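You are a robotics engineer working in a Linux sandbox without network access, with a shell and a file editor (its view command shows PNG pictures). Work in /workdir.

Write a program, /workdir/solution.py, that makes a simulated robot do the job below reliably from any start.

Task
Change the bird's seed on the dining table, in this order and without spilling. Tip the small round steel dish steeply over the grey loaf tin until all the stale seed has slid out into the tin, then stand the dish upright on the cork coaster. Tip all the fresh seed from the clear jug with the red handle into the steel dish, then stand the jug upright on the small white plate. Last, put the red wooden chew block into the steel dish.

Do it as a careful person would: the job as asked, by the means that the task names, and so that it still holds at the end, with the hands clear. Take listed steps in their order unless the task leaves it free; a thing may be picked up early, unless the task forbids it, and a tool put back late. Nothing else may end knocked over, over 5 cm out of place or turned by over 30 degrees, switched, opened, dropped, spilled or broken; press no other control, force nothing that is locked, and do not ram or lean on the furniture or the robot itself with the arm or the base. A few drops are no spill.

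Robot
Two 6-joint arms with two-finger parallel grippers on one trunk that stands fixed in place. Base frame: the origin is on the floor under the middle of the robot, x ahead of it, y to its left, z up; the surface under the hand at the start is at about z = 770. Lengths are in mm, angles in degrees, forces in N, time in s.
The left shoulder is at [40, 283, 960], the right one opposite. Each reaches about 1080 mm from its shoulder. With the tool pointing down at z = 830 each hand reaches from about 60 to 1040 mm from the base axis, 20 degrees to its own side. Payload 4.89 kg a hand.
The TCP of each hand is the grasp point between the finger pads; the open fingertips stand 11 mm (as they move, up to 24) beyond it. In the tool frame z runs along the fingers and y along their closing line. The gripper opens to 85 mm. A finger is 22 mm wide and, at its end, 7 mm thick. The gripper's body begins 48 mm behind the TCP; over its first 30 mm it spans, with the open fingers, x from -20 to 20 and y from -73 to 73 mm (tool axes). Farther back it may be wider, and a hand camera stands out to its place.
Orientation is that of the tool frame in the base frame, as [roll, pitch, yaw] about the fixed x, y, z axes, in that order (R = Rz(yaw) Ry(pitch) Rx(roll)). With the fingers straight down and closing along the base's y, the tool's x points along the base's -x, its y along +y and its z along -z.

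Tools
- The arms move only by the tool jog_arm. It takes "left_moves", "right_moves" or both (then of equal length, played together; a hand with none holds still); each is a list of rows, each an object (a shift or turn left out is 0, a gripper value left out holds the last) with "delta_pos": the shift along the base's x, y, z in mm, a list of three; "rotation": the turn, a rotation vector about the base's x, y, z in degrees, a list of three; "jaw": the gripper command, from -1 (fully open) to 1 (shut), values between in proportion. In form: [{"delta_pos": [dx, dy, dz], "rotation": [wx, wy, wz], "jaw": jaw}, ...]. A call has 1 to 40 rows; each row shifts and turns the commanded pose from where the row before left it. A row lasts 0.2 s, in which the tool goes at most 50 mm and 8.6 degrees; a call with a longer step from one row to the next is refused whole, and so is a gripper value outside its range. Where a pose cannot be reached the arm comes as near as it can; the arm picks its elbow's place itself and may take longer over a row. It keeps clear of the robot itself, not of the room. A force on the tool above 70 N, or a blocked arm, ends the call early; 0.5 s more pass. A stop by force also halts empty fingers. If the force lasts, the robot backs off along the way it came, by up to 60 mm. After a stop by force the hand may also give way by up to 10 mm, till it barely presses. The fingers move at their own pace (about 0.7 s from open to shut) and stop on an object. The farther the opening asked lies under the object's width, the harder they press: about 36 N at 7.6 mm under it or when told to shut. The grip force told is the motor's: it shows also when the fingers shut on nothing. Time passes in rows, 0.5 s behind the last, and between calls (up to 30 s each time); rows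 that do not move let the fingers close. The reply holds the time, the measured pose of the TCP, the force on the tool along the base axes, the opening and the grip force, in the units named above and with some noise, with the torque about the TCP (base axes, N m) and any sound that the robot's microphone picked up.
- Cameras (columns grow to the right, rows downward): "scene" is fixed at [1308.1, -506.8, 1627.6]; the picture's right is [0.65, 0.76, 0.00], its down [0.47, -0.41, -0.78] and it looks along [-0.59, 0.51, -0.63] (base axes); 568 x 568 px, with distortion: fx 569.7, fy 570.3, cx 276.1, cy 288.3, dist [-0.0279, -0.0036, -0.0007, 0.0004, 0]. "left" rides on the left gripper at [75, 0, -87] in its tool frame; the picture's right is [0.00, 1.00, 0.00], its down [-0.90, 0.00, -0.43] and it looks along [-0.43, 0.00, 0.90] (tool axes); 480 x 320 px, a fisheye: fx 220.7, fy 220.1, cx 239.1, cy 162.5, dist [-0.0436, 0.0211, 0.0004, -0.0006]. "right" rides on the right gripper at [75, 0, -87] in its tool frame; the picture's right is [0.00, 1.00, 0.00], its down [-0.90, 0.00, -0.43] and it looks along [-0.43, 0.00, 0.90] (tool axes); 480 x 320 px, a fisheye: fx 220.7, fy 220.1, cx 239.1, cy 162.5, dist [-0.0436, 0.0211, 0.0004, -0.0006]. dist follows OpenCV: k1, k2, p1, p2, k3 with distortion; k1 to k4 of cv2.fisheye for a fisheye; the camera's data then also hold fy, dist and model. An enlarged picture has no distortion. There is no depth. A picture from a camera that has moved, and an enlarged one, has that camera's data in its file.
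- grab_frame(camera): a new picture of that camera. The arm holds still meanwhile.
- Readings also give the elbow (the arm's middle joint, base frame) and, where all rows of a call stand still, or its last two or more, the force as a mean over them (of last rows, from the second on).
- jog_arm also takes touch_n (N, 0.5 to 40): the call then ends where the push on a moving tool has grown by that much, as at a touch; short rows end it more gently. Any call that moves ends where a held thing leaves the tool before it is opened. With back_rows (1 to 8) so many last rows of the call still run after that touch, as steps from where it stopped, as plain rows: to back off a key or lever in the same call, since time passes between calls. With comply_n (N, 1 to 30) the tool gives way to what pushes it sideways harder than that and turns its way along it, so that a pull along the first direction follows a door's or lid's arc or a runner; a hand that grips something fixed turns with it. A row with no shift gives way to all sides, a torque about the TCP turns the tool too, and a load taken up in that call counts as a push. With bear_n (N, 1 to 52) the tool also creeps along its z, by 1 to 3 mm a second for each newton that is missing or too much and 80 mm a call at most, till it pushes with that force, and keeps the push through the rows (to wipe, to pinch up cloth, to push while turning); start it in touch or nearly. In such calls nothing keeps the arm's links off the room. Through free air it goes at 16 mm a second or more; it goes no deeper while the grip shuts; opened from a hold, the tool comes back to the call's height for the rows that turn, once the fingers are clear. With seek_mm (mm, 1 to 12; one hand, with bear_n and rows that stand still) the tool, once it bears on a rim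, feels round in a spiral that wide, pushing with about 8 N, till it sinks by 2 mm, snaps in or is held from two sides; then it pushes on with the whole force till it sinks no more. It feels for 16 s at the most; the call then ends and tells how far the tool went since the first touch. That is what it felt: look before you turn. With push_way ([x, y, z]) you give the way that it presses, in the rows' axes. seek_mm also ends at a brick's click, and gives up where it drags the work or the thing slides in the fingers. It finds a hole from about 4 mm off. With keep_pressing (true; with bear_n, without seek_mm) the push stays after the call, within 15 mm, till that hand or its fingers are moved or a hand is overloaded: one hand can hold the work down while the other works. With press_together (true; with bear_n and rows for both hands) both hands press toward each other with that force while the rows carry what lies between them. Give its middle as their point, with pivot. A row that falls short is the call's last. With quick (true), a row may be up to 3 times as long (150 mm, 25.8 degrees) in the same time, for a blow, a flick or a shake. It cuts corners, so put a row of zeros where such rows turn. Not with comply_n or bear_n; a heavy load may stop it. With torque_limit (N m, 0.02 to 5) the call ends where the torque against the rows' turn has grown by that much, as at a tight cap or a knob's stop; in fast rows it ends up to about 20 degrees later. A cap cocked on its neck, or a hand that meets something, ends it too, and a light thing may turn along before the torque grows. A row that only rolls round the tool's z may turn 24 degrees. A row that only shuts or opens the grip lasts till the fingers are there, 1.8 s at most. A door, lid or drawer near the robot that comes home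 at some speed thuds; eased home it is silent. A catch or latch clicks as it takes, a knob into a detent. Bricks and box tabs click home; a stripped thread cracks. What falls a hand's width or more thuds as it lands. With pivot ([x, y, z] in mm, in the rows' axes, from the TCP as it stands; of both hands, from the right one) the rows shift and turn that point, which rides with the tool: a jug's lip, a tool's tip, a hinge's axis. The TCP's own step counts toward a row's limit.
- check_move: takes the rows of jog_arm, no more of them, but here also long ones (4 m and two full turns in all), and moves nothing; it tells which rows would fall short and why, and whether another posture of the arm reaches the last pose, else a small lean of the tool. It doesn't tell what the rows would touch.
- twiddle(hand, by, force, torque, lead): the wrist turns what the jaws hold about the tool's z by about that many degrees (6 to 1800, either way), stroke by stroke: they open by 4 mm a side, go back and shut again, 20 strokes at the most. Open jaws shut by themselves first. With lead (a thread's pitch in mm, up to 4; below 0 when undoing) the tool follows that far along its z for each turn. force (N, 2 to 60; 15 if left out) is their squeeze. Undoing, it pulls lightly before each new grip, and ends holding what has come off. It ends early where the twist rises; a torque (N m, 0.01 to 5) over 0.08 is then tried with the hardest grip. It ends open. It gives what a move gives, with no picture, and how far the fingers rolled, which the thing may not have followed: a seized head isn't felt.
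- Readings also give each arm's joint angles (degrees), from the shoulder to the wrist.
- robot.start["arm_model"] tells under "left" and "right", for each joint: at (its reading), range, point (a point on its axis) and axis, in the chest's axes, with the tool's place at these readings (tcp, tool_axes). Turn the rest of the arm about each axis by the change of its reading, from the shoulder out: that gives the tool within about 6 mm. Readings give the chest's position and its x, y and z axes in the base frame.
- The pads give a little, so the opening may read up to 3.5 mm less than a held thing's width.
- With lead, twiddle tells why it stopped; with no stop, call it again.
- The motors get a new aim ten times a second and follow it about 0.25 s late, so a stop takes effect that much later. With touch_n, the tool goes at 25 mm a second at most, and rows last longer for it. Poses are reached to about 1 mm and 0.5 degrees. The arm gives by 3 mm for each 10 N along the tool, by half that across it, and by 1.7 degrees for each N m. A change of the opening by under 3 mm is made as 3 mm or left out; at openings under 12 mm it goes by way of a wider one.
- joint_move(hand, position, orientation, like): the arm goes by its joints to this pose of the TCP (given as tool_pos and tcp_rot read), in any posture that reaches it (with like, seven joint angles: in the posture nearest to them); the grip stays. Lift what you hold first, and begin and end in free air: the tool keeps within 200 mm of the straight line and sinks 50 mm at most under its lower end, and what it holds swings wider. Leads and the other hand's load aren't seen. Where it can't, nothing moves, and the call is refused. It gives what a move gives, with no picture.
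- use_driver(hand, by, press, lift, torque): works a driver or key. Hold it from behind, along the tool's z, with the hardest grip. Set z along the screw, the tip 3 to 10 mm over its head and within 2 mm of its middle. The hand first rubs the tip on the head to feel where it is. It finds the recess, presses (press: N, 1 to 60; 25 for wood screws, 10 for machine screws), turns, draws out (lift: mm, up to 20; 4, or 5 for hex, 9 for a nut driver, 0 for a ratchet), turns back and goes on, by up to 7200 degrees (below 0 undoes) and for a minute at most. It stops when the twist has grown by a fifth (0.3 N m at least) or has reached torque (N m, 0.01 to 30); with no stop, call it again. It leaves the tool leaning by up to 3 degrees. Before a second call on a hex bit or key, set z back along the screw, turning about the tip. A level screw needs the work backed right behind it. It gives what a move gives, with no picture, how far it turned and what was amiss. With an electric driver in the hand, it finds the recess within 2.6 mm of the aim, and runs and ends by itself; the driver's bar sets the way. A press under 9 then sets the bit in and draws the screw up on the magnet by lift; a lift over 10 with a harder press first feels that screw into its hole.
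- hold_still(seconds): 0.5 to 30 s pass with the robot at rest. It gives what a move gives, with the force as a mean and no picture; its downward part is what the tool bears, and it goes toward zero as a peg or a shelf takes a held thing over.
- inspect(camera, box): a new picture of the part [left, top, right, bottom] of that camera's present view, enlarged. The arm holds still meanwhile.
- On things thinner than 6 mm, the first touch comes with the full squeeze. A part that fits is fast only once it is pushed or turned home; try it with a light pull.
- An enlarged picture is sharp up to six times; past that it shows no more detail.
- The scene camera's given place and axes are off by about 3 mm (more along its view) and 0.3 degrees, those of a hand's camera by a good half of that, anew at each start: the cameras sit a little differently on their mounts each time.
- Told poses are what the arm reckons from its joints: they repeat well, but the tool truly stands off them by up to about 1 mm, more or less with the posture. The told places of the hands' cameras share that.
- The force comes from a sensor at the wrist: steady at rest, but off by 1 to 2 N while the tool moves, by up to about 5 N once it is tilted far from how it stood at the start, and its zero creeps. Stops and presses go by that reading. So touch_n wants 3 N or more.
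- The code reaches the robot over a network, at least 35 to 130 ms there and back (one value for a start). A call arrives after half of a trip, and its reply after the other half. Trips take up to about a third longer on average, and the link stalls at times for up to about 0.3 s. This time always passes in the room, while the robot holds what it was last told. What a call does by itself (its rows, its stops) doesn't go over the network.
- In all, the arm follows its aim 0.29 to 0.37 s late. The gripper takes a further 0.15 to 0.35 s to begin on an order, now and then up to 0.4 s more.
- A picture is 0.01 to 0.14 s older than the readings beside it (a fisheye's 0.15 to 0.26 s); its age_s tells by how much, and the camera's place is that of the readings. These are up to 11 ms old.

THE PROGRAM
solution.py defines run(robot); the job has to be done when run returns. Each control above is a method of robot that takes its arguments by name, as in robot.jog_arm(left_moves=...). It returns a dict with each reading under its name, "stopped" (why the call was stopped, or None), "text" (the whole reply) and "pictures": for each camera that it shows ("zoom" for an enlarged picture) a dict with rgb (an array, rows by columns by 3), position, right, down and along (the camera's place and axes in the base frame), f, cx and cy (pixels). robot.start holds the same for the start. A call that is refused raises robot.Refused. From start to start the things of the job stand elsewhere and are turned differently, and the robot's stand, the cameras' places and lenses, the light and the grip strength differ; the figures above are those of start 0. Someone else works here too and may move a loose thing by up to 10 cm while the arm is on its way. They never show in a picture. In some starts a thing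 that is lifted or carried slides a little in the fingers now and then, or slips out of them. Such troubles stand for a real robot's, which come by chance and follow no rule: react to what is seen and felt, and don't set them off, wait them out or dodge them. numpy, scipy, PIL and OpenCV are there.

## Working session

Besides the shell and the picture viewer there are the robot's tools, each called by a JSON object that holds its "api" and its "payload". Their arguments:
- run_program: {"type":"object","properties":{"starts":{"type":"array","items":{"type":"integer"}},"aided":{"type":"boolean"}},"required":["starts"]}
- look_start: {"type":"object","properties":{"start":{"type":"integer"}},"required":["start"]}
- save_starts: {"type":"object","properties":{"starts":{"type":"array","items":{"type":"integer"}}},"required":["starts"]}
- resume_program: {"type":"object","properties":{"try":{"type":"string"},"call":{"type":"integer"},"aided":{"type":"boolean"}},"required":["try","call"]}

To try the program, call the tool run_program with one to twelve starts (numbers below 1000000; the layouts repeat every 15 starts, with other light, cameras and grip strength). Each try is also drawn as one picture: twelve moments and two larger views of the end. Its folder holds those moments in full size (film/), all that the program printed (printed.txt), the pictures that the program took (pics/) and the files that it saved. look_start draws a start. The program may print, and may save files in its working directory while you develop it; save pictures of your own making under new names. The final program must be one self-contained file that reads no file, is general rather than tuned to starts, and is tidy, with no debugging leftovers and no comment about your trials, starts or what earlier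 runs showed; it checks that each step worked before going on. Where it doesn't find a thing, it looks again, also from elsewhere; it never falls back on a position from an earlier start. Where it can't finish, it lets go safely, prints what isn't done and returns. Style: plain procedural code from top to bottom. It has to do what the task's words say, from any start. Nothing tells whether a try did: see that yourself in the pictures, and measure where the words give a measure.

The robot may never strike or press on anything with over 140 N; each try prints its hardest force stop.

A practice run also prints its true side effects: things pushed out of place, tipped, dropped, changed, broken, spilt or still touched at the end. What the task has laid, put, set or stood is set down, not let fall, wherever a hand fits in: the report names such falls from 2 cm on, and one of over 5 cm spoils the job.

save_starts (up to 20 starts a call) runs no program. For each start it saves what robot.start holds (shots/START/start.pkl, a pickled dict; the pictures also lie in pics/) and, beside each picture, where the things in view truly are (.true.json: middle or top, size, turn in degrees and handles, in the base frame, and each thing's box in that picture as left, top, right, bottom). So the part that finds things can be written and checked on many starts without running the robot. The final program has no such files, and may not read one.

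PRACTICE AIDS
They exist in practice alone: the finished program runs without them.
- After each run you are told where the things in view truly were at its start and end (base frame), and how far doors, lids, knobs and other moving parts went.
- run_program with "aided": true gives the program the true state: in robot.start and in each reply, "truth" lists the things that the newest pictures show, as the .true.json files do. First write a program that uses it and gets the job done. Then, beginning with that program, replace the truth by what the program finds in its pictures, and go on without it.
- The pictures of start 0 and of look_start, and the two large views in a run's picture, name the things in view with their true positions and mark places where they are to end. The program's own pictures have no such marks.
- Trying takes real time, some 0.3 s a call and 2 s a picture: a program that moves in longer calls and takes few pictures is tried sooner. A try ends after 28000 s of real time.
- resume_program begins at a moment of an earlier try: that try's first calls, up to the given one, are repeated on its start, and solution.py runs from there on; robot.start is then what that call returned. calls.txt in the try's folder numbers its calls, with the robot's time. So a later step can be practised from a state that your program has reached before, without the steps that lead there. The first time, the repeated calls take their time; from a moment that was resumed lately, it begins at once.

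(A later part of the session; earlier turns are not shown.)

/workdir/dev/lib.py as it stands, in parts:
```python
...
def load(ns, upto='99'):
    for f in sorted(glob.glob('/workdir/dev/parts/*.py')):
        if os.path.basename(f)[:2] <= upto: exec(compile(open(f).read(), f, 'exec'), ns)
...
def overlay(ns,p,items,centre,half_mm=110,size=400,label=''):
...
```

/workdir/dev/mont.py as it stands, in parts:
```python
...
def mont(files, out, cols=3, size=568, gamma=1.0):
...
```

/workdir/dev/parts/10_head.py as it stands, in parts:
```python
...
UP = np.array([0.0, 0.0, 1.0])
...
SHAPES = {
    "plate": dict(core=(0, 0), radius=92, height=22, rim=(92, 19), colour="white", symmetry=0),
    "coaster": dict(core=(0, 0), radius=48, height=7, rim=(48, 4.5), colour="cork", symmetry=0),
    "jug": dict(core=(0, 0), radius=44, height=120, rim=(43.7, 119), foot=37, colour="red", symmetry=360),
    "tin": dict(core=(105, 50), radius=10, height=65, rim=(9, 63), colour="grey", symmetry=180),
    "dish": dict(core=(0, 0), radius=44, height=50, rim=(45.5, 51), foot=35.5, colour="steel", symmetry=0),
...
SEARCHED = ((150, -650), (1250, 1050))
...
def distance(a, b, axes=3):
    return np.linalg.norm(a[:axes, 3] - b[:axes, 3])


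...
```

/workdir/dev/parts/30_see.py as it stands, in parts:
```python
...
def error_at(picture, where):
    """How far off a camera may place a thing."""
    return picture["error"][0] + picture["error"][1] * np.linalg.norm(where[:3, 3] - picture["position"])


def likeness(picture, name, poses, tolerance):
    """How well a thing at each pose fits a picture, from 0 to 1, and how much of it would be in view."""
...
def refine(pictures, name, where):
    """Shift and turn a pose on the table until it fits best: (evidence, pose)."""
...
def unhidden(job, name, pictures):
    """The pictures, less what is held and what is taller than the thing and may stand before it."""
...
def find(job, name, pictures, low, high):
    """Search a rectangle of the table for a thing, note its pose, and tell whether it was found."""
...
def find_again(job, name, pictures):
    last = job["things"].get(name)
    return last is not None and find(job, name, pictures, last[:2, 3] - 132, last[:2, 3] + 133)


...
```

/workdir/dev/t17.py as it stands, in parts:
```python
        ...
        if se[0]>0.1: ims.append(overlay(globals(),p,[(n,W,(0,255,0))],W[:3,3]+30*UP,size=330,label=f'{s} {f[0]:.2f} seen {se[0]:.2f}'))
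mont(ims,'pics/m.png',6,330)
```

{"api": "run_program", "payload": {"starts": [47,51,44], "aided": true}}

```text
start 47: the program ran to its end; ended at 751 s after 493 calls; force stops 0; side effects: none; picture: runs/011_start47/film.png
truly, at the start (base frame, mm): bird seed cup middle [379.0, 606.0, 795.0], turned -147.0 degrees; loaf tin middle [398.0, 832.0, 802.0], turned -172.0 degrees; cork coaster middle [773.0, 720.0, 773.0], turned -73.0 degrees; measuring jug middle [732.0, 501.0, 830.0], turned -33.0 degrees; side plate middle [447.0, 190.0, 781.0], turned 9.0 degrees; wooden chew block middle [440.0, 429.0, 785.0], turned -77.0 degrees
truly, at the end (base frame, mm): bird seed cup middle [777.0, 721.0, 802.0], turned -65.0 degrees; loaf tin middle [398.0, 832.0, 802.0], turned -172.0 degrees; cork coaster middle [773.0, 720.0, 773.0], turned -73.0 degrees; measuring jug middle [451.0, 210.0, 835.0], turned 84.0 degrees; side plate middle [447.0, 190.0, 781.0], turned 9.0 degrees; wooden chew block middle [781.0, 730.0, 802.0], turned -116.0 degrees
 is not to be seen where it was
   70 t598 survey jug sc 0.22 alt -0.16 err 3.2 (new 3.8) yaw 0 s 1.8
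   70 t598 survey jug sc 0.22 alt 0.02 err 3.2 (new 3.8) yaw 0 s 1.8
   70 t598 survey blue block sc 0.18 alt 0.04 err 298.9 (new 305.0) yaw -10 s 2.7
   70 t598 survey blue block sc 0.18 alt 0.04 err 298.9 (new 305.0) yaw -10 s 2.7
   71 t615 survey blue block sc 0.36 alt 0.06 err 298.3 (new 298.3) yaw -11 s 2.7
next: put the red block into the dish
   plan left grip [ 0.  0. 29.] lean 20 pour False stop None cpu 1
   72 t628 locate red block sc 1.10 alt 0.00 err 2.5 (new 2.5) yaw 1 s 1.6
   73 t632 locate red block sc 0.67 alt 0.00 err 3.2 (new 3.2) yaw 1 s 1.4
   74 t636 locate red block sc 0.24 alt 0.00 err 3.2 (new 5.0) yaw 1 s 1.4
trouble: the red block is not to be seen where it was
   75 t645 survey jug sc 0.18 alt -0.16 err 3.2 (new 5.1) yaw 0 s 1.8
   75 t645 survey jug sc 0.18 alt 0.02 err 3.2 (new 5.1) yaw 0 s 1.8
   75 t645 survey blue block sc 0.18 alt 0.04 err 298.3 (new 305.0) yaw -11 s 2.7
   75 t645 survey blue block sc 0.18 alt 0.04 err 298.3 (new 305.0) yaw -11 s 2.7
   76 t663 survey blue block sc 0.39 alt 0.05 err 298.9 (new 298.9) yaw -10 s 2.7
next: put the red block into the dish
   plan left grip [ 0.  0. 29.] lean 20 pour False stop None cpu 1
   77 t676 locate red block sc 1.10 alt 0.00 err 2.1 (new 2.1) yaw 1 s 1.6
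   78 t680 locate red block sc 0.66 alt 0.00 err 3.2 (new 3.2) yaw 3 s 1.4
   79 t684 locate red block sc 0.26 alt 0.00 err 4.2 (new 4.2) yaw 3 s 1.3
   80 t698 locate dish sc 0.59 alt -0.05 err 1.7 (new 1.7) yaw 0 s 1.5
   81 t710 locate red block sc 0.64 alt -0.19 err 3.8 (new 3.8) yaw 2 s 1.6 TILT 17
   82 t719 survey jug sc 0.23 alt -0.16 err 3.2 (new 4.1) yaw 0 s 1.8
   82 t719 survey jug sc 0.23 alt 0.02 err 3.2 (new 4.1) yaw 0 s 1.8
   82 t719 survey red block sc 0.19 alt -0.20 err 3.8 (new 2.5) yaw 1 s 1.6 TILT 17
   82 t719 survey red block sc 0.19 alt 0.04 err 3.8 (new 2.5) yaw 1 s 1.6 TILT 17
   82 t719 survey blue block sc 0.19 alt 0.04 err 428.3 (new 434.1) yaw 29 s 2.7 TILT 17
   82 t719 survey blue block sc 0.19 alt 0.04 err 428.3 (new 434.1) yaw 29 s 2.7 TILT 17
   83 t737 survey red block sc 0.12 alt -0.39 err 3.8 (new 2.7) yaw 1 s 1.6 TILT 17
   83 t737 survey red block sc 0.12 alt 0.05 err 3.8 (new 2.7) yaw 1 s 1.6 TILT 17
   83 t737 survey blue block sc 0.35 alt 0.06 err 429.2 (new 429.2) yaw 28 s 2.7 TILT 17
   84 t744 survey red block sc 0.31 alt -0.19 err 3.8 (new 3.0) yaw 1 s 1.6 TILT 17
done

start 51: the program ran to its end; ended at 375 s after 239 calls; force stops 0; side effects: none; picture: runs/011_start51/film.png
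truly, at the start (base frame, mm): bird seed cup middle [653.0, 105.0, 795.0], turned -24.0 degrees; loaf tin middle [875.0, 376.0, 802.0], turned 164.0 degrees; cork coaster middle [866.0, 73.0, 773.0], turned -28.0 degrees; measuring jug middle [630.0, -156.0, 830.0], turned -180.0 degrees; side plate middle [396.0, -61.0, 781.0], turned -134.0 degrees; wooden chew block middle [600.0, -23.0, 785.0], turned 42.0 degrees; wooden chew block middle [721.0, 226.0, 785.0], turned -135.0 degrees
truly, at the end (base frame, mm): bird seed cup middle [865.0, 67.0, 802.0], turned -37.0 degrees; loaf tin middle [875.0, 376.0, 802.0], turned 164.0 degrees; cork coaster middle [866.0, 73.0, 773.0], turned -28.0 degrees; measuring jug middle [372.0, -54.0, 835.0], turned 155.0 degrees; side plate middle [396.0, -61.0, 781.0], turned -134.0 degrees; wooden chew block middle [871.0, 61.0, 803.0], turned 42.0 degrees
new 13.9) yaw 0 s 3.5
   25 t209 held jug [0. 0. 0.] 0.10>0.10 w 11.6 off [-0. -2.  6.] tilt 93 90
   26 t220 held jug [0. 0. 0.] 0.07>0.07 w 11.6 off [-2.  2.  5.] tilt 130 127
   27 t231 held jug [0. 0. 0.] 0.11>0.11 w 11.6 off [-0. -3.  5.] tilt 78 75
   28 t241 held jug [0. 0. 0.] 0.06>0.06 w 11.6 off [-7.  0. -2.] tilt 3 0
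   29 t242 locate plate sc 1.04 alt 0.00 err 0.5 (new 0.5) yaw 0 s 1.6
   30 t255 locate jug sc 0.98 alt 0.08 err 2.9 (new 2.9) yaw -0 s 1.8
trouble: the left hand fell short of its aim
trouble: the left hand fell short of its aim
trouble: the left hand fell short of its aim
   32 t272 survey coaster sc 0.29 alt 0.00 err 3.6 (new 0.7) yaw 0 s 1.5
   32 t272 survey jug sc 0.09 alt -0.17 err 2.9 (new 3.6) yaw -0 s 1.8
   32 t272 survey jug sc 0.09 alt -0.02 err 2.9 (new 3.6) yaw -0 s 1.8
   32 t272 survey tin sc 0.37 alt -0.18 err 11.5 (new 5.1) yaw -1 s 1.7
   32 t272 survey red block sc 0.43 alt -0.39 err 2.1 (new 2.1) yaw -4 s 3.1
   32 t272 survey blue block sc 0.02 alt 0.01 err 464.3 (new 464.3) yaw 28 s 0.0
   33 t288 survey blue block sc 0.71 alt 0.02 err 276.9 (new 276.9) yaw 2 s 2.5
next: put the red block into the dish
   plan left grip [ 0.  0. 29.] lean 20 pour False stop None cpu 1
   34 t302 locate red block sc 0.81 alt 0.00 err 1.5 (new 1.5) yaw 1 s 1.6
   35 t305 locate red block sc 0.57 alt -0.03 err 2.0 (new 2.0) yaw -1 s 1.4
   36 t310 locate red block sc 0.33 alt 0.02 err 2.1 (new 2.1) yaw -1 s 1.3
   37 t324 locate dish sc 0.57 alt -0.09 err 2.3 (new 2.3) yaw 0 s 1.5
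   38 t336 locate red block sc 0.21 alt -0.05 err 8.8 (new 0.7) yaw -0 s inf TILT 12
trouble: the red block is not to be seen where it was
   39 t344 survey jug sc 0.07 alt -0.16 err 2.9 (new 3.6) yaw -0 s 1.8
   39 t344 survey jug sc 0.07 alt -0.05 err 2.9 (new 3.6) yaw -0 s 1.8
   39 t344 survey tin sc 0.41 alt -0.19 err 11.5 (new 4.7) yaw -1 s 1.7
   39 t344 survey red block sc -0.03 alt 0.00 err 8.8 (new 6.7) yaw -0 s inf TILT 12
   39 t344 survey red block sc 0.02 alt 0.00 err 8.8 (new 479.7) yaw -0 s inf TILT 12
   39 t344 survey blue block sc 0.23 alt 0.00 err 224.0 (new 224.7) yaw 2 s 2.5 TILT 12
   39 t344 survey blue block sc 0.23 alt 0.02 err 224.0 (new 224.7) yaw 2 s 2.5 TILT 12
   40 t361 survey red block sc -0.00 alt -0.20 err 8.8 (new 4.0) yaw -0 s inf TILT 12
   40 t361 survey red block sc 0.03 alt 0.02 err 8.8 (new 410.6) yaw -0 s inf TILT 12
   40 t361 survey blue block sc 0.84 alt 0.00 err 224.4 (new 224.4) yaw 2 s 2.5 TILT 12
done

start 44: the program ran to its end; ended at 373 s after 239 calls; force stops 0; side effects: none; picture: runs/011_start44/film.png
truly, at the start (base frame, mm): bird seed cup middle [565.0, 60.0, 795.0], turned 76.0 degrees; loaf tin middle [980.0, 294.0, 802.0], turned 60.0 degrees; cork coaster middle [921.0, -108.0, 773.0], turned 26.0 degrees; measuring jug middle [825.0, -188.0, 830.0], turned -37.0 degrees; side plate middle [397.0, -78.0, 781.0], turned -70.0 degrees; wooden chew block middle [612.0, -175.0, 785.0], turned -69.0 degrees; wooden chew block middle [721.0, 226.0, 785.0], turned -135.0 degrees
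truly, at the end (base frame, mm): bird seed cup middle [922.0, -109.0, 802.0], turned 122.0 degrees; loaf tin middle [980.0, 294.0, 802.0], turned 60.0 degrees; cork coaster middle [921.0, -108.0, 773.0], turned 26.0 degrees; measuring jug middle [408.0, -69.0, 835.0], turned 34.0 degrees; side plate middle [397.0, -78.0, 781.0], turned -70.0 degrees; wooden chew block middle [926.0, -109.0, 804.0], turned -111.0 degrees
7 t168 locate jug sc 0.55 alt 0.10 err 4.1 (new 4.1) yaw -0 s 1.5
   18 t176 held jug [0. 1. 2.] 0.17>0.23 w 12.0 off [ 3. -2.  1.] tilt 0 1
   19 t186 held jug [0. 0. 0.] 0.16>0.16 w 12.0 off [-2.  4.  1.] tilt 1 0
   20 t198 locate jug sc 1.28 alt 0.14 err 5.4 (new 5.4) yaw 1 s 1.8
   21 t205 survey coaster sc 0.48 alt 0.00 err 0.0 (new 7.8) yaw 0 s 1.5
   21 t205 survey blue block sc 0.02 alt 0.01 err 284.1 (new 284.1) yaw 19 s 0.0
next: tip the jug out into the dish
   plan left grip [ 76.   0. 100.] lean 60 pour True stop None cpu 1
   22 t215 locate jug sc 1.44 alt 0.26 err 3.8 (new 3.8) yaw 2 s 1.8
   23 t220 locate jug sc 1.42 alt 0.14 err 3.2 (new 3.2) yaw 2 s 1.6
   24 t224 locate jug sc 0.82 alt 0.10 err 3.2 (new 5.7) yaw 2 s 1.6
   25 t232 held jug [0. 0. 0.] 0.08>0.08 w 11.6 off [-1.  3.  0.] tilt 0 0
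   26 t241 held jug [ 0. -3.  0.] 0.02>0.09 w 11.6 off [2. 4. 3.] tilt 75 73
   27 t242 locate dish sc 0.65 alt -0.19 err 5.1 (new 5.1) yaw 0 s 3.4
   28 t248 held jug [0. 0. 0.] 0.10>0.10 w 11.6 off [1. 4. 4.] tilt 92 90
   29 t259 held jug [0. 0. 0.] 0.07>0.07 w 11.6 off [-2.  2.  5.] tilt 130 127
   30 t270 held jug [0. 0. 0.] 0.11>0.11 w 11.6 off [-1.  2.  1.] tilt 75 75
   31 t280 held jug [-2. -3.  0.] 0.04>0.13 w 11.6 off [0. 3. 0.] tilt 4 3
   32 t281 locate plate sc 1.34 alt -0.10 err 3.8 (new 3.8) yaw 0 s 1.6
   33 t294 locate jug sc 1.32 alt 0.15 err 7.1 (new 7.1) yaw -3 s 1.8
   35 t304 survey blue block sc 0.02 alt 0.01 err 343.3 (new 343.3) yaw -29 s 0.0
next: put the red block into the dish
   plan right grip [ 0.  0. 29.] lean 35 pour False stop None cpu 1
   36 t313 locate red block sc 0.90 alt 0.02 err 1.4 (new 1.4) yaw 1 s 1.6
   37 t317 locate red block sc 0.36 alt 0.00 err 4.7 (new 4.7) yaw -1 s 1.4
   38 t322 locate red block sc 0.29 alt 0.02 err 4.3 (new 4.3) yaw -2 s 1.3
   39 t335 locate dish sc 0.75 alt -0.13 err 0.9 (new 0.9) yaw 0 s 1.4
   40 t348 locate red block sc 0.44 alt -0.19 err 2.1 (new 2.1) yaw 0 s 1.6 TILT 15
   41 t358 survey coaster sc 0.45 alt 0.00 err 0.0 (new 6.5) yaw 0 s 1.5
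   41 t358 survey red block sc 0.17 alt -0.54 err 2.1 (new 5.6) yaw 0 s 1.6 TILT 15
   41 t358 survey red block sc 0.17 alt 0.02 err 2.1 (new 5.6) yaw 0 s 1.6 TILT 15
   41 t358 survey blue block sc 0.01 alt 0.00 err 295.4 (new 295.4) yaw -11 s 0.0 TILT 15
   42 t367 survey red block sc 0.27 alt -0.20 err 2.1 (new 5.5) yaw 0 s 1.6 TILT 15
   42 t367 survey blue block sc 0.82 alt 0.05 err 393.0 (new 393.0) yaw -23 s 2.5 TILT 15
done
```

```bash
cd /workdir; grep -v "survey blue" runs/011_start47/printed.txt | head -95 | cut -c1-130
```

```text
   0 t8 survey jug sc 0.50 alt 0.01 err 1.6 (new 1.6) yaw -0 s 2.7
   0 t8 survey dish sc 0.21 alt 0.06 err 3.3 (new 3.3) yaw 0 s 0.0
   1 t27 survey dish sc 0.36 alt 0.03 err 4.8 (new 4.8) yaw 0 s 2.6
next: tip the dish out into the tin
   plan left grip [40.  4. 50.] lean 53 pour True stop None cpu 7
   2 t46 locate dish sc 1.01 alt -0.06 err 2.9 (new 2.9) yaw 0 s 1.6
   3 t51 locate dish sc 0.63 alt -0.01 err 3.4 (new 3.4) yaw 0 s 1.4
   4 t54 locate dish sc 0.48 alt -0.12 err 3.4 (new 4.2) yaw 0 s 1.4
   5 t62 held dish [ 0. -2.  2.] 0.16>0.30 w 9.0 off [-3.  1.  1.] tilt 1 2
   6 t71 held dish [ 0. -1. -2.] 0.15>0.28 w 9.0 off [-0. -2.  0.] tilt 51 49
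   7 t72 locate tin sc 1.16 alt 0.30 err 0.5 (new 0.5) yaw 1 s 1.7
   8 t79 held dish [0. 1. 0.] 0.29>0.31 w 9.0 off [-0. -1.  1.] tilt 82 81
   9 t93 held dish [ 0. -1. -2.] 0.30>0.35 w 8.3 off [-1. -2.  1.] tilt 131 130
   10 t106 held dish [0. 0. 2.] 0.23>0.27 w 8.3 off [-0. -2.  1.] tilt 52 50
   11 t115 held dish [2. 0. 0.] 0.16>0.25 w 8.3 off [-0. -0.  1.] tilt 2 0
   12 t116 locate coaster sc 1.30 alt -0.14 err 3.6 (new 3.6) yaw 0 s 1.4
   13 t129 locate dish sc 0.76 alt -0.10 err 2.4 (new 2.4) yaw 0 s 1.6
next: tip the jug out into the dish
   plan left grip [ 70.   0. 106.] lean 0 pour False stop [532. 487.] cpu 13
   16 t160 locate jug sc 1.22 alt 0.00 err 1.8 (new 1.8) yaw 1 s 1.8
   17 t164 locate jug sc 1.18 alt 0.00 err 0.9 (new 0.9) yaw -1 s 1.6
   18 t168 locate jug sc 1.09 alt -0.01 err 0.3 (new 0.3) yaw -3 s 1.5
   19 t176 held jug [ 2. -4.  0.] 0.14>0.24 w 12.2 off [0. 0. 3.] tilt 0 4
   20 t186 held jug [ 2. -1.  0.] 0.16>0.20 w 12.2 off [-1.  1.  4.] tilt 4 1
   21 t198 locate jug sc 1.24 alt 0.15 err 4.2 (new 4.2) yaw -3 s 1.8
next: tip the jug out into the dish
   plan left grip [ 76.   0. 100.] lean 60 pour True stop None cpu 1
   23 t215 locate jug sc 1.45 alt 0.21 err 4.1 (new 4.1) yaw -1 s 1.8
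   24 t220 locate jug sc 1.46 alt 0.35 err 6.3 (new 6.3) yaw 0 s 1.6
   25 t225 locate jug sc 1.04 alt 0.07 err 5.4 (new 5.4) yaw -2 s 1.5
   26 t232 held jug [0. 0. 0.] 0.15>0.15 w 11.5 off [-3.  5. -0.] tilt 0 0
   27 t241 held jug [0. 0. 0.] 0.12>0.12 w 11.5 off [-5.  1.  4.] tilt 75 75
   28 t242 locate dish sc 0.29 alt -0.10 err 2.4 (new 1.8) yaw 0 s 1.6
   29 t247 held jug [0. 0. 0.] 0.17>0.17 w 11.5 off [-5.  0.  4.] tilt 90 90
   30 t258 held jug [ 0. -1.  0.] 0.12>0.14 w 11.5 off [-4. -2.  5.] tilt 127 126
   31 t269 held jug [0. 0. 0.] 0.12>0.12 w 11.5 off [-5.  2.  4.] tilt 76 75
   32 t279 held jug [0. 0. 0.] 0.12>0.12 w 11.5 off [ 1.  7. -1.] tilt 1 0
   33 t280 locate plate sc 1.54 alt 0.00 err 4.3 (new 4.3) yaw 0 s 1.6
   34 t293 locate jug sc 0.93 alt -0.02 err 3.2 (new 3.2) yaw 0 s 1.8
   36 t302 survey jug sc 0.25 alt -0.15 err 3.2 (new 4.1) yaw 0 s 1.8
next: put the red block into the dish
   plan left grip [ 0.  0. 29.] lean 20 pour False stop None cpu 1
   37 t311 locate red block sc 1.13 alt 0.00 err 2.1 (new 2.1) yaw 1 s 1.6
   38 t315 locate red block sc 0.70 alt 0.00 err 3.2 (new 3.2) yaw 1 s 1.4
   39 t319 locate red block sc 0.24 alt 0.00 err 3.2 (new 5.3) yaw 1 s 1.4
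trouble: the red block is not to be seen where it was
   40 t327 survey jug sc 0.25 alt -0.15 err 3.2 (new 3.8) yaw 0 s 1.8
   40 t327 survey jug sc 0.25 alt 0.02 err 3.2 (new 3.8) yaw 0 s 1.8
next: put the red block into the dish
   plan left grip [ 0.  0. 29.] lean 20 pour False stop None cpu 1
   42 t356 locate red block sc 1.10 alt 0.00 err 2.1 (new 2.1) yaw 1 s 1.6
   43 t359 locate red block sc 0.69 alt 0.00 err 2.9 (new 2.9) yaw 1 s 1.4
   44 t363 locate red block sc 0.25 alt 0.00 err 2.9 (new 5.3) yaw 1 s 1.4
trouble: the red block is not to be seen where it was
   45 t372 survey jug sc 0.22 alt -0.16 err 3.2 (new 4.1) yaw 0 s 1.8
   45 t372 survey jug sc 0.22 alt 0.01 err 3.2 (new 4.1) yaw 0 s 1.8
next: put the red block into the dish
   plan left grip [ 0.  0. 29.] lean 20 pour False stop None cpu 1
   47 t400 locate red block sc 1.09 alt 0.00 err 2.1 (new 2.1) yaw 1 s 1.6
   48 t404 locate red block sc 0.68 alt 0.00 err 3.2 (new 3.2) yaw 1 s 1.4
   49 t408 locate red block sc 0.24 alt 0.00 err 3.2 (new 5.4) yaw 1 s 1.4
trouble: the red block is not to be seen where it was
   50 t416 survey jug sc 0.19 alt -0.16 err 3.2 (new 4.1) yaw 0 s 1.8
   50 t416 survey jug sc 0.19 alt 0.02 err 3.2 (new 4.1) yaw 0 s 1.8
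next: put the red block into the dish
   plan left grip [ 0.  0. 29.] lean 20 pour False stop None cpu 1
   52 t445 locate red block sc 1.02 alt 0.00 err 2.1 (new 2.1) yaw 1 s 1.6
   53 t448 locate red block sc 0.64 alt 0.00 err 3.5 (new 3.5) yaw 1 s 1.4
   54 t452 locate red block sc 0.23 alt 0.00 err 3.5 (new 5.3) yaw 1 s 1.4
trouble: the red block is not to be seen where it was
   55 t461 survey jug sc 0.18 alt -0.16 err 3.2 (new 4.6) yaw 0 s 1.8
   55 t461 survey jug sc 0.18 alt 0.01 err 3.2 (new 4.6) yaw 0 s 1.8
next: put the red block into the dish
   plan left grip [ 0.  0. 29.] lean 20 pour False stop None cpu 1
   57 t490 locate red block sc 1.08 alt 0.00 err 2.1 (new 2.1) yaw 1 s 1.6
   58 t493 locate red block sc 0.68 alt 0.00 err 3.2 (new 3.2) yaw 1 s 1.4
   59 t497 locate red block sc 0.22 alt 0.00 err 3.2 (new 5.3) yaw 1 s 1.4
trouble: the red block is not to be seen where it was
   60 t505 survey jug sc 0.19 alt -0.16 err 3.2 (new 3.9) yaw 0 s 1.8
   60 t505 survey jug sc 0.19 alt 0.02 err 3.2 (new 3.9) yaw 0 s 1.8
next: put the red block into the dish
   plan left grip [ 0.  0. 29.] lean 20 pour False stop None cpu 1
   62 t534 locate red block sc 1.01 alt 0.00 err 2.0 (new 2.0) yaw 1 s 1.6
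   63 t538 locate red block sc 0.63 alt 0.00 err 2.9 (new 2.9) yaw 1 s 1.4
   64 t542 locate red block sc 0.22 alt 0.00 err 2.9 (new 4.3) yaw 1 s 1.4
trouble: the red block is not to be seen where it was
   65 t551 survey jug sc 0.20 alt -0.15 err 3.2 (new 4.2) yaw 0 s 1.8
   65 t551 survey jug sc 0.20 alt 0.02 err 3.2 (new 4.2) yaw 0 s 1.8
next: put the red block into the dish
   plan left grip [ 0.  0. 29.] lean 20 pour False stop None cpu 1
   67 t582 locate red block sc 1.12 alt 0.00 err 2.2 (new 2.2) yaw 1 s 1.6
   68 t585 locate red block sc 0.68 alt 0.00 err 3.5 (new 3.5) yaw 1 s 1.4
   69 t589 locate red block sc 0.21 alt 0.00 err 3.5 (new 5.4) yaw 1 s 1.4
trouble: the red block is not to be seen where it was
   70 t598 survey jug sc 0.22 alt -0.16 err 3.2 (new 3.8) yaw 0 s 1.8
```

```bash
cd /workdir && grep -v "survey blue" runs/011_start51/printed.txt | head -34 | cut -c1-130; echo; grep -v "survey blue" runs/011_start44/printed.txt | head -24 | cut -c1-130
```

```text
   0 t7 survey tin sc 0.42 alt 0.22 err 6.8 (new 6.8) yaw -1 s 3.1
   0 t7 survey dish sc 0.36 alt 0.06 err 5.2 (new 5.2) yaw 0 s 3.0
   0 t7 survey red block sc 0.27 alt 0.02 err 2.9 (new 2.9) yaw -7 s 3.1
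next: tip the dish out into the tin
   plan left grip [40.  4. 50.] lean 53 pour True stop None cpu 6
   1 t36 locate dish sc 0.80 alt -0.12 err 4.7 (new 4.7) yaw 0 s 1.6
   2 t40 locate dish sc 0.42 alt 0.03 err 13.2 (new 13.2) yaw 0 s 3.3
   3 t46 locate dish sc 0.25 alt -0.05 err 13.2 (new 4.9) yaw 0 s 3.3
trouble: the dish is not to be seen where it was
   4 t54 survey dish sc 0.44 alt -0.23 err 13.2 (new 3.6) yaw 0 s 3.3
   4 t54 survey red block sc 0.39 alt 0.00 err 2.5 (new 2.5) yaw -6 s 3.1
next: tip the dish out into the tin
   plan left grip [40.  4. 50.] lean 53 pour True stop None cpu 6
   5 t69 locate dish sc 0.71 alt -0.13 err 3.8 (new 3.8) yaw 0 s 1.6
   6 t74 locate dish sc 0.58 alt -0.11 err 3.6 (new 3.6) yaw 0 s 1.4
   7 t78 locate dish sc 0.27 alt -0.07 err 3.6 (new 4.7) yaw 0 s 1.4
   8 t85 held dish [ 0. -3. -2.] -0.02>0.07 w 9.3 off [-1. -1. -1.] tilt 1 3
   9 t94 held dish [ 0. -1. -2.] 0.22>0.30 w 9.3 off [ 0.  1. -3.] tilt 52 49
   10 t96 locate tin sc 0.48 alt -0.13 err 11.5 (new 11.5) yaw -1 s 1.7
   11 t102 held dish [0. 0. 0.] 0.24>0.24 w 9.3 off [ 1.  2. -3.] tilt 83 80
   12 t116 held dish [0. 0. 0.] 0.15>0.15 w 9.3 off [ 2.  3. -1.] tilt 133 130
   13 t129 held dish [0. 0. 0.] 0.29>0.29 w 9.3 off [-0.  1. -3.] tilt 53 50
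   14 t137 held dish [0. 0. 0.] 0.22>0.22 w 9.3 off [-0. -2. -3.] tilt 3 0
   15 t138 locate coaster sc 0.88 alt -0.17 err 3.6 (new 3.6) yaw 0 s 1.5
   16 t151 locate dish sc 0.65 alt -0.13 err 2.0 (new 2.0) yaw 0 s 1.6
   18 t163 survey tin sc 0.43 alt -0.16 err 11.5 (new 4.9) yaw -1 s 1.7
   18 t163 survey red block sc 0.43 alt 0.00 err 2.7 (new 2.7) yaw -4 s 3.1
next: tip the jug out into the dish
   plan left grip [ 76.   0. 100.] lean 60 pour True stop None cpu 2
   19 t175 locate jug sc 1.44 alt 0.25 err 3.5 (new 3.5) yaw -0 s 1.8
   20 t180 locate jug sc 1.17 alt 0.44 err 6.9 (new 6.9) yaw 4 s 1.6
   21 t185 locate jug sc 0.75 alt 0.00 err 6.9 (new 6.1) yaw 4 s 1.6
   22 t193 held jug [ 0. -2.  0.] -0.00>0.04 w 11.6 off [-5. -3. -2.] tilt 1 2
   23 t202 held jug [ 0. -1.  0.] 0.09>0.11 w 11.6 off [ 0. -4.  5.] tilt 77 74

   0 t6 survey jug sc 0.42 alt 0.11 err 7.7 (new 7.7) yaw 3 s 6.4
next: tip the dish out into the tin
   plan left grip [40.  4. 50.] lean 53 pour True stop None cpu 60
   1 t44 locate dish sc 1.15 alt -0.05 err 4.0 (new 4.0) yaw 0 s 1.6
   2 t48 locate dish sc 0.95 alt -0.01 err 3.5 (new 3.5) yaw 0 s 1.4
   3 t52 locate dish sc 0.54 alt 0.02 err 3.5 (new 5.8) yaw 0 s 1.4
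   4 t60 held dish [ 0. -4. -2.] 0.14>0.31 w 8.4 off [-2.  1. -2.] tilt 1 4
   5 t70 held dish [0. 0. 0.] 0.07>0.07 w 6.4 off [ 3. -2. -7.] tilt 48 50
   6 t71 locate tin sc 0.91 alt 0.28 err 2.2 (new 2.2) yaw 1 s 1.6
   7 t78 held dish [ 0. -5.  4.] 0.08>0.20 w 6.4 off [ 0.  1. -2.] tilt 77 77
   8 t93 held dish [0. 0. 0.] 0.12>0.12 w 6.4 off [ 1.  2. -1.] tilt 130 130
   9 t106 held dish [0. 0. 0.] 0.17>0.17 w 6.0 off [-0.  1. -2.] tilt 50 50
   10 t114 held dish [2. 0. 0.] 0.04>0.20 w 6.0 off [ 1. -1.  0.] tilt 0 0
   11 t115 locate coaster sc 0.91 alt -0.03 err 0.0 (new 0.0) yaw 0 s 1.5
   12 t128 locate dish sc 0.77 alt -0.02 err 4.4 (new 4.4) yaw 0 s 3.4
   14 t140 survey coaster sc 0.42 alt 0.00 err 0.0 (new 6.3) yaw 0 s 1.5
next: tip the jug out into the dish
   plan right grip [ 70.   0. 106.] lean 0 pour False stop [575.  -0.] cpu 10
   15 t159 locate jug sc 0.79 alt 0.20 err 1.8 (new 1.8) yaw -0 s 1.8
   16 t163 locate jug sc 0.68 alt 0.11 err 2.7 (new 2.7) yaw 1 s 1.6
   17 t168 locate jug sc 0.55 alt 0.10 err 4.1 (new 4.1) yaw -0 s 1.5
   18 t176 held jug [0. 1. 2.] 0.17>0.23 w 12.0 off [ 3. -2.  1.] tilt 0 1
   19 t186 held jug [0. 0. 0.] 0.16>0.16 w 12.0 off [-2.  4.  1.] tilt 1 0
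   20 t198 locate jug sc 1.28 alt 0.14 err 5.4 (new 5.4) yaw 1 s 1.8
```

View /workdir/runs/011_start51/film.png

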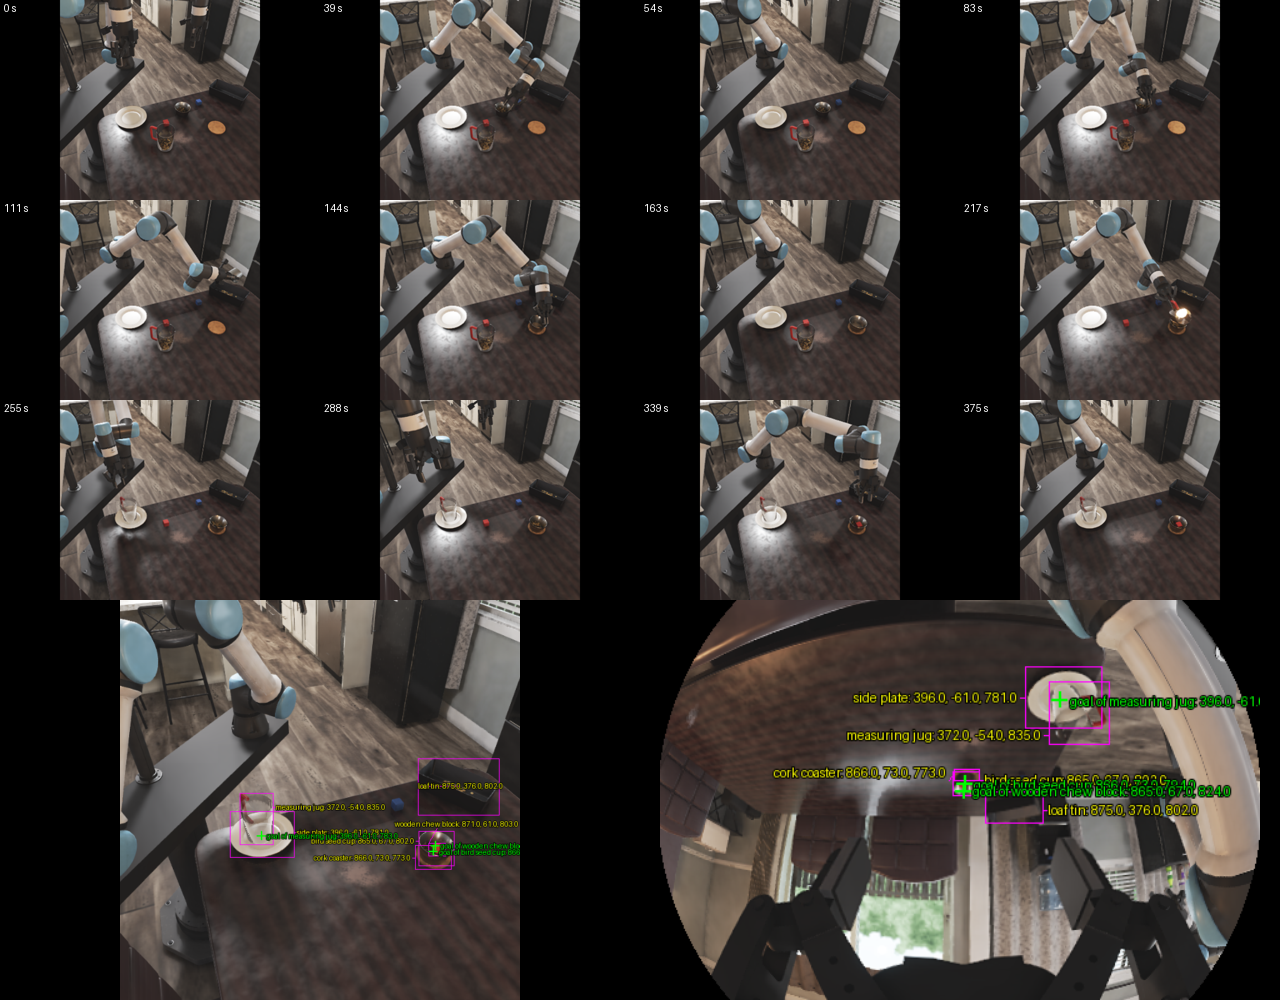

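```bash
cd /workdir && cat >> dev/lib.py <<'E'
_LOGS={}
def get_log(run):
    if run not in _LOGS: _LOGS[run]=pickle.load(open(glob.glob(f'/workdir/runs/*{run}/log.pkl')[-1] if '_' not in run else f'/workdir/runs/{run}/log.pkl','rb'))
    return _LOGS[run]
def truth_of(ns,e,name):
    np=ns['np']; names={'bird seed cup':'dish','loaf tin':'tin','cork coaster':'coaster','measuring jug':'jug','side plate':'plate'}
    c=[t for t in e['truth'] if names.get(t['name'],'block')==name.split()[-1]]
    if 'block' in name:
        blue=[t for t in c if np.linalg.norm(np.array(t['centre'][:2])-min([(721,226),(350,720),(686,262),(757,262)],key=lambda b:np.linalg.norm(np.array(t['centre'][:2])-b)))<3]
        if name=='blue block': c=blue
        else:
            c=[t for t in c if not any(t is b for b in blue)]
            if len(c)>1 and name in e['things']: c=[min(c,key=lambda t:np.linalg.norm(np.array(t['centre'])-e['things'][name][:3,3]))]
    if not c: return None
    t=c[0]; p=np.array(t['centre'],float); p[2]=t['foot_top_z'][0] if 'block' not in name else p[2]-15
    p+=ns['heading'](np.float64(t['yaw']))*{'dish':2,'jug':-18}.get(name,0)
    return ns['standing'](p,float(t['yaw']))
def replay(ns,e):
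    job=dict(reading=e['reading'],things=dict(e['things']),errors=dict(e['errors']),held=e['held'],dbg=[])
    return job,[ns['prepared'](job,c,p) for c,p in e['pics'].items()]
E
cat > dev/t19.py <<'E'
import sys; sys.path.insert(0,'dev')
from lib import *; from mont import mont
load(globals(),'40')
np.set_printoptions(precision=1,suppress=True,linewidth=200)
if len(sys.argv)>2: exec(sys.argv[2])
ims=[]
for run,i,n in eval(sys.argv[1]):
    e=get_log(run)[i]; job,pics=replay(globals(),e); T=truth_of(globals(),e,n)
    ok=find_again(job,n,pics) or find(job,n,pics,*SEARCHED); sc,W=max(job['dbg'][-1],key=lambda f:f[0])
    if T is None: T=e['things'][n]
    if distance(W,T)>40: W=refine(unhidden(job,n,pics),n,T)[1]
    for cam,p in zip(e['pics'],unhidden(job,n,pics)):
        f,se=likeness(p,n,W[None],error_at(p,W)); f0=likeness(p,n,T[None],error_at(p,W))[0]
        if se[0]>0.05: ims.append(overlay(globals(),p,[(n,T,(0,255,0)),(n,W,(0,0,255))],T[:3,3]+SHAPES[n]['height']/2*UP,half_mm=SHAPES[n]['radius']+SHAPES[n]['core'][0]+45,size=330,label=f'{run[-2:]}/{i} {cam} {f[0]:.2f} true {f0[0]:.2f} seen {se[0]:.2f}'))
mont(ims,'pics/m.png',6,330)
E
python3 dev/t19.py "[('51',2,'dish'),('51',3,'dish'),('51',10,'tin'),('51',20,'jug'),('51',32,'jug'),('47',24,'jug'),('47',39,'red block'),('51',38,'red block'),('47',0,'dish'),('44',12,'dish'),('44',27,'dish'),('47',28,'dish'),('44',33,'jug')]"
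```

```text
Traceback (most recent call last):
  File "/workdir/dev/t19.py", line 8, in <module>
    e=get_log(run)[i]; job,pics=replay(globals(),e); T=truth_of(globals(),e,n)
                                ~~~~~~^^^^^^^^^^^^^
  File "/workdir/dev/lib.py", line 71, in replay
    job=dict(reading=e['reading'],things=dict(e['things']),errors=dict(e['errors']),held=e['held'],dbg=[])
                                                                       ~^^^^^^^^^^
KeyError: 'errors'
```

View /workdir/pics/m.png

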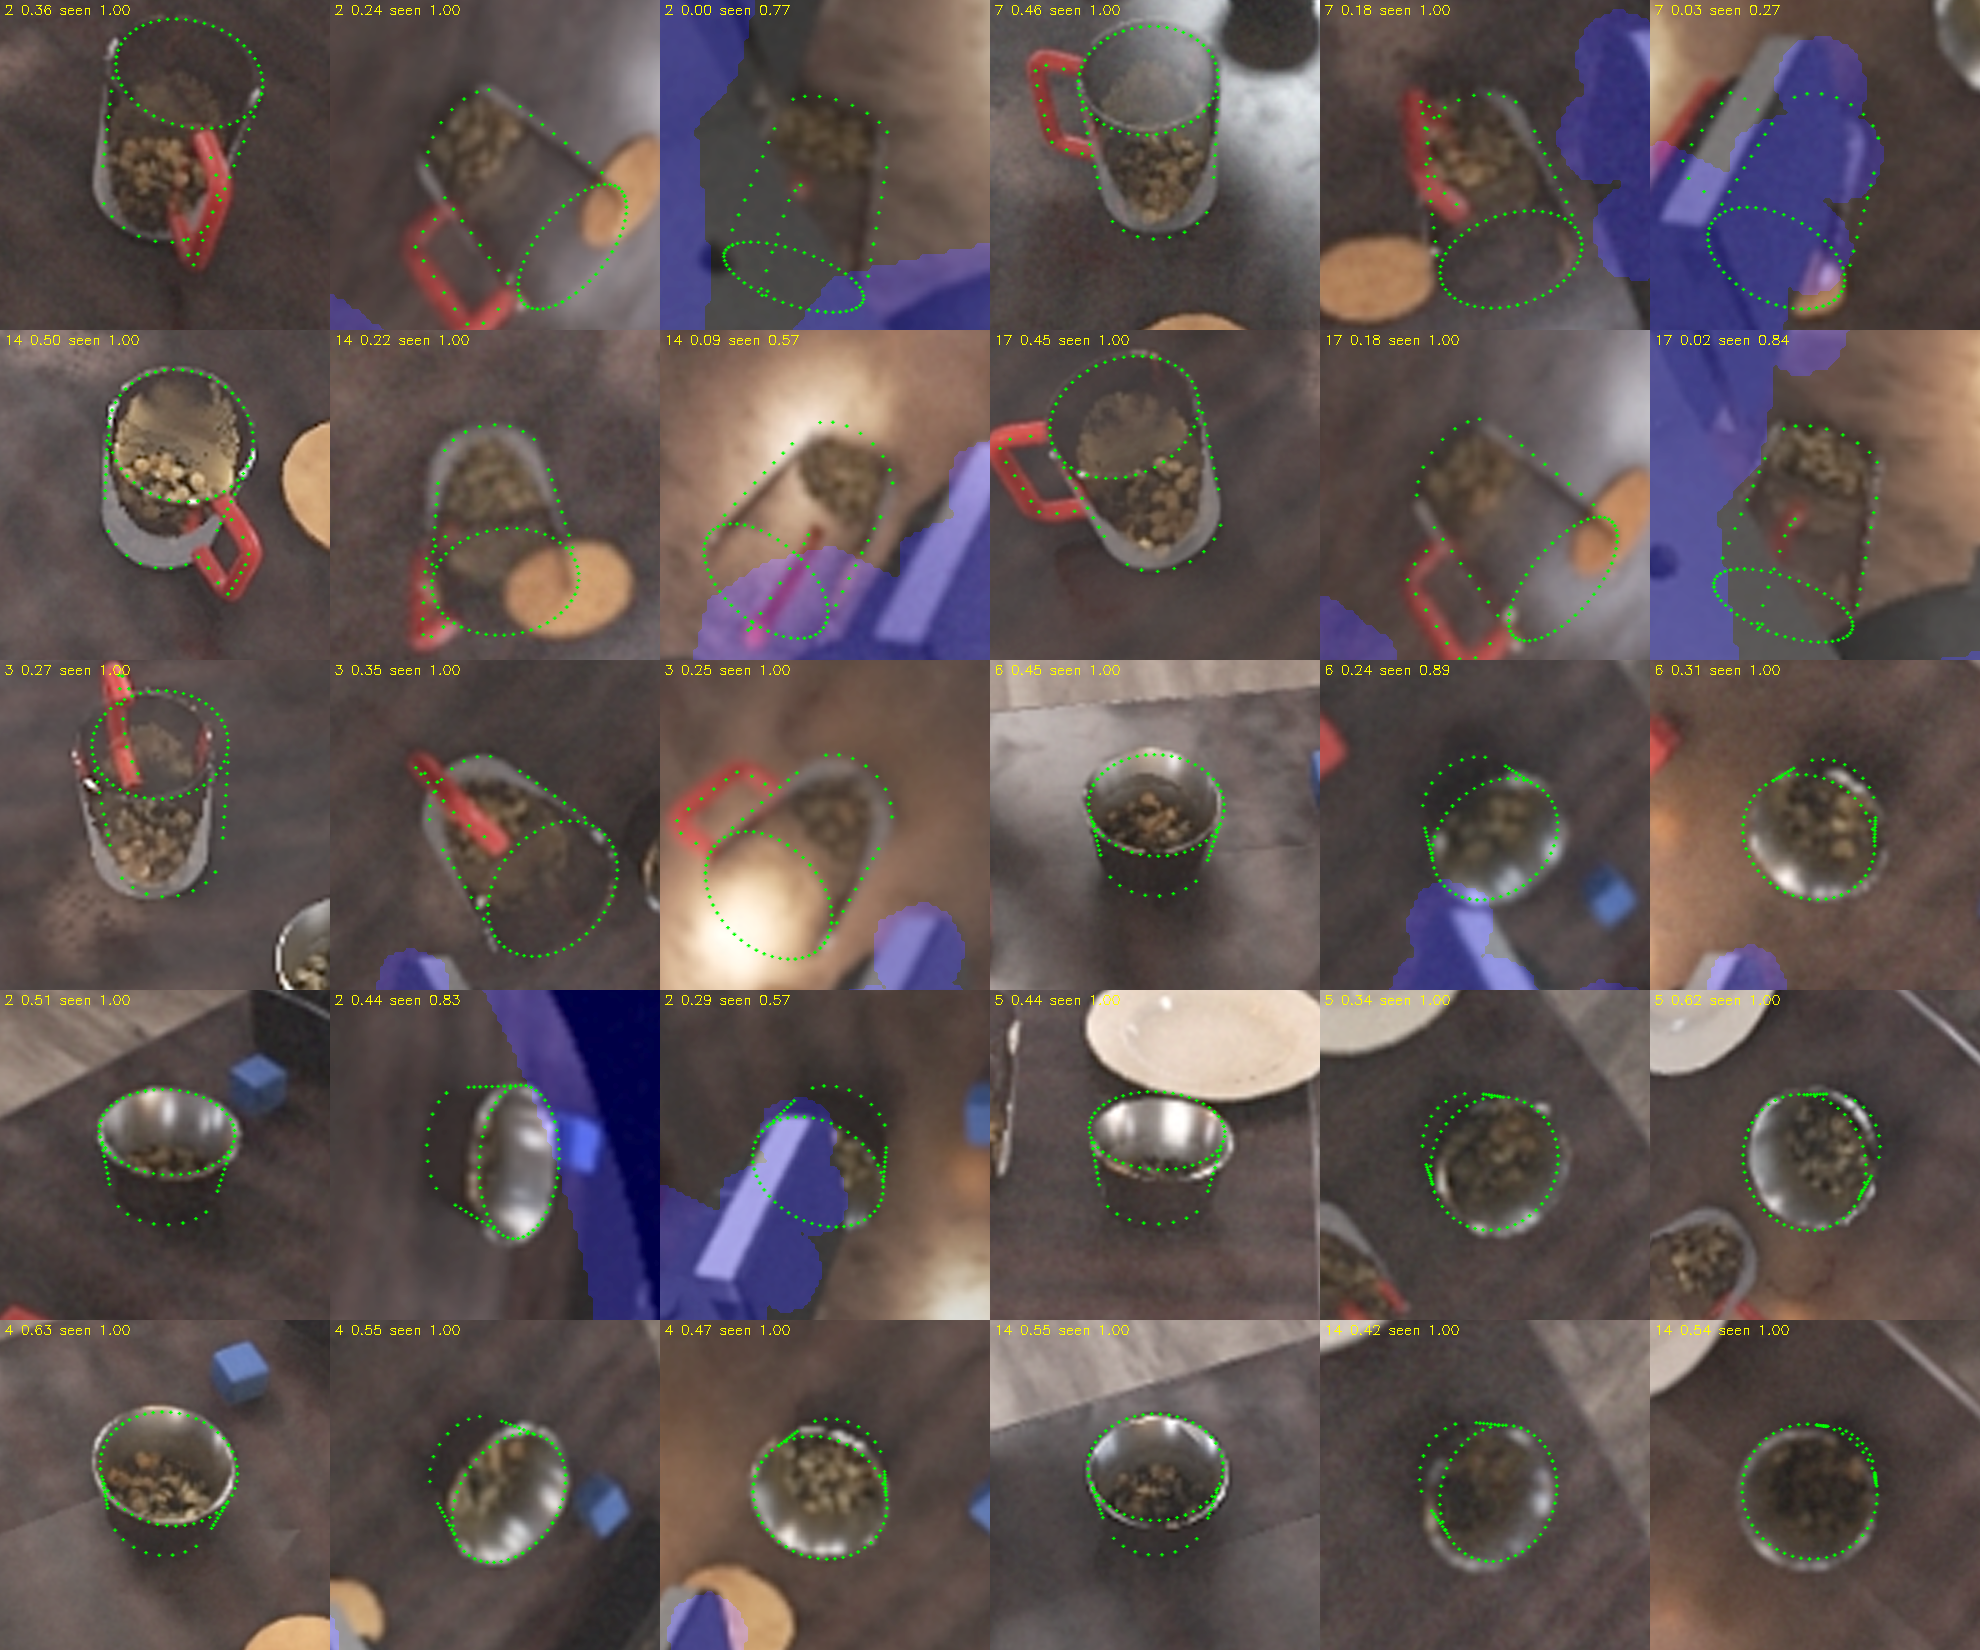

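```bash
cd /workdir && sed -i "s#glob.glob(f'/workdir/runs/\*{run}/log.pkl')\[-1\]#sorted(glob.glob(f'/workdir/runs/*start{run}/log.pkl'))[-1]#" dev/lib.py && python3 dev/t19.py "[('51',2,'dish'),('51',3,'dish'),('51',10,'tin'),('51',20,'jug'),('51',32,'jug'),('47',24,'jug'),('47',39,'red block'),('51',38,'red block'),('47',0,'dish'),('44',12,'dish'),('44',27,'dish'),('47',28,'dish'),('44',33,'jug')]" && echo ok
```

```text
ok
```

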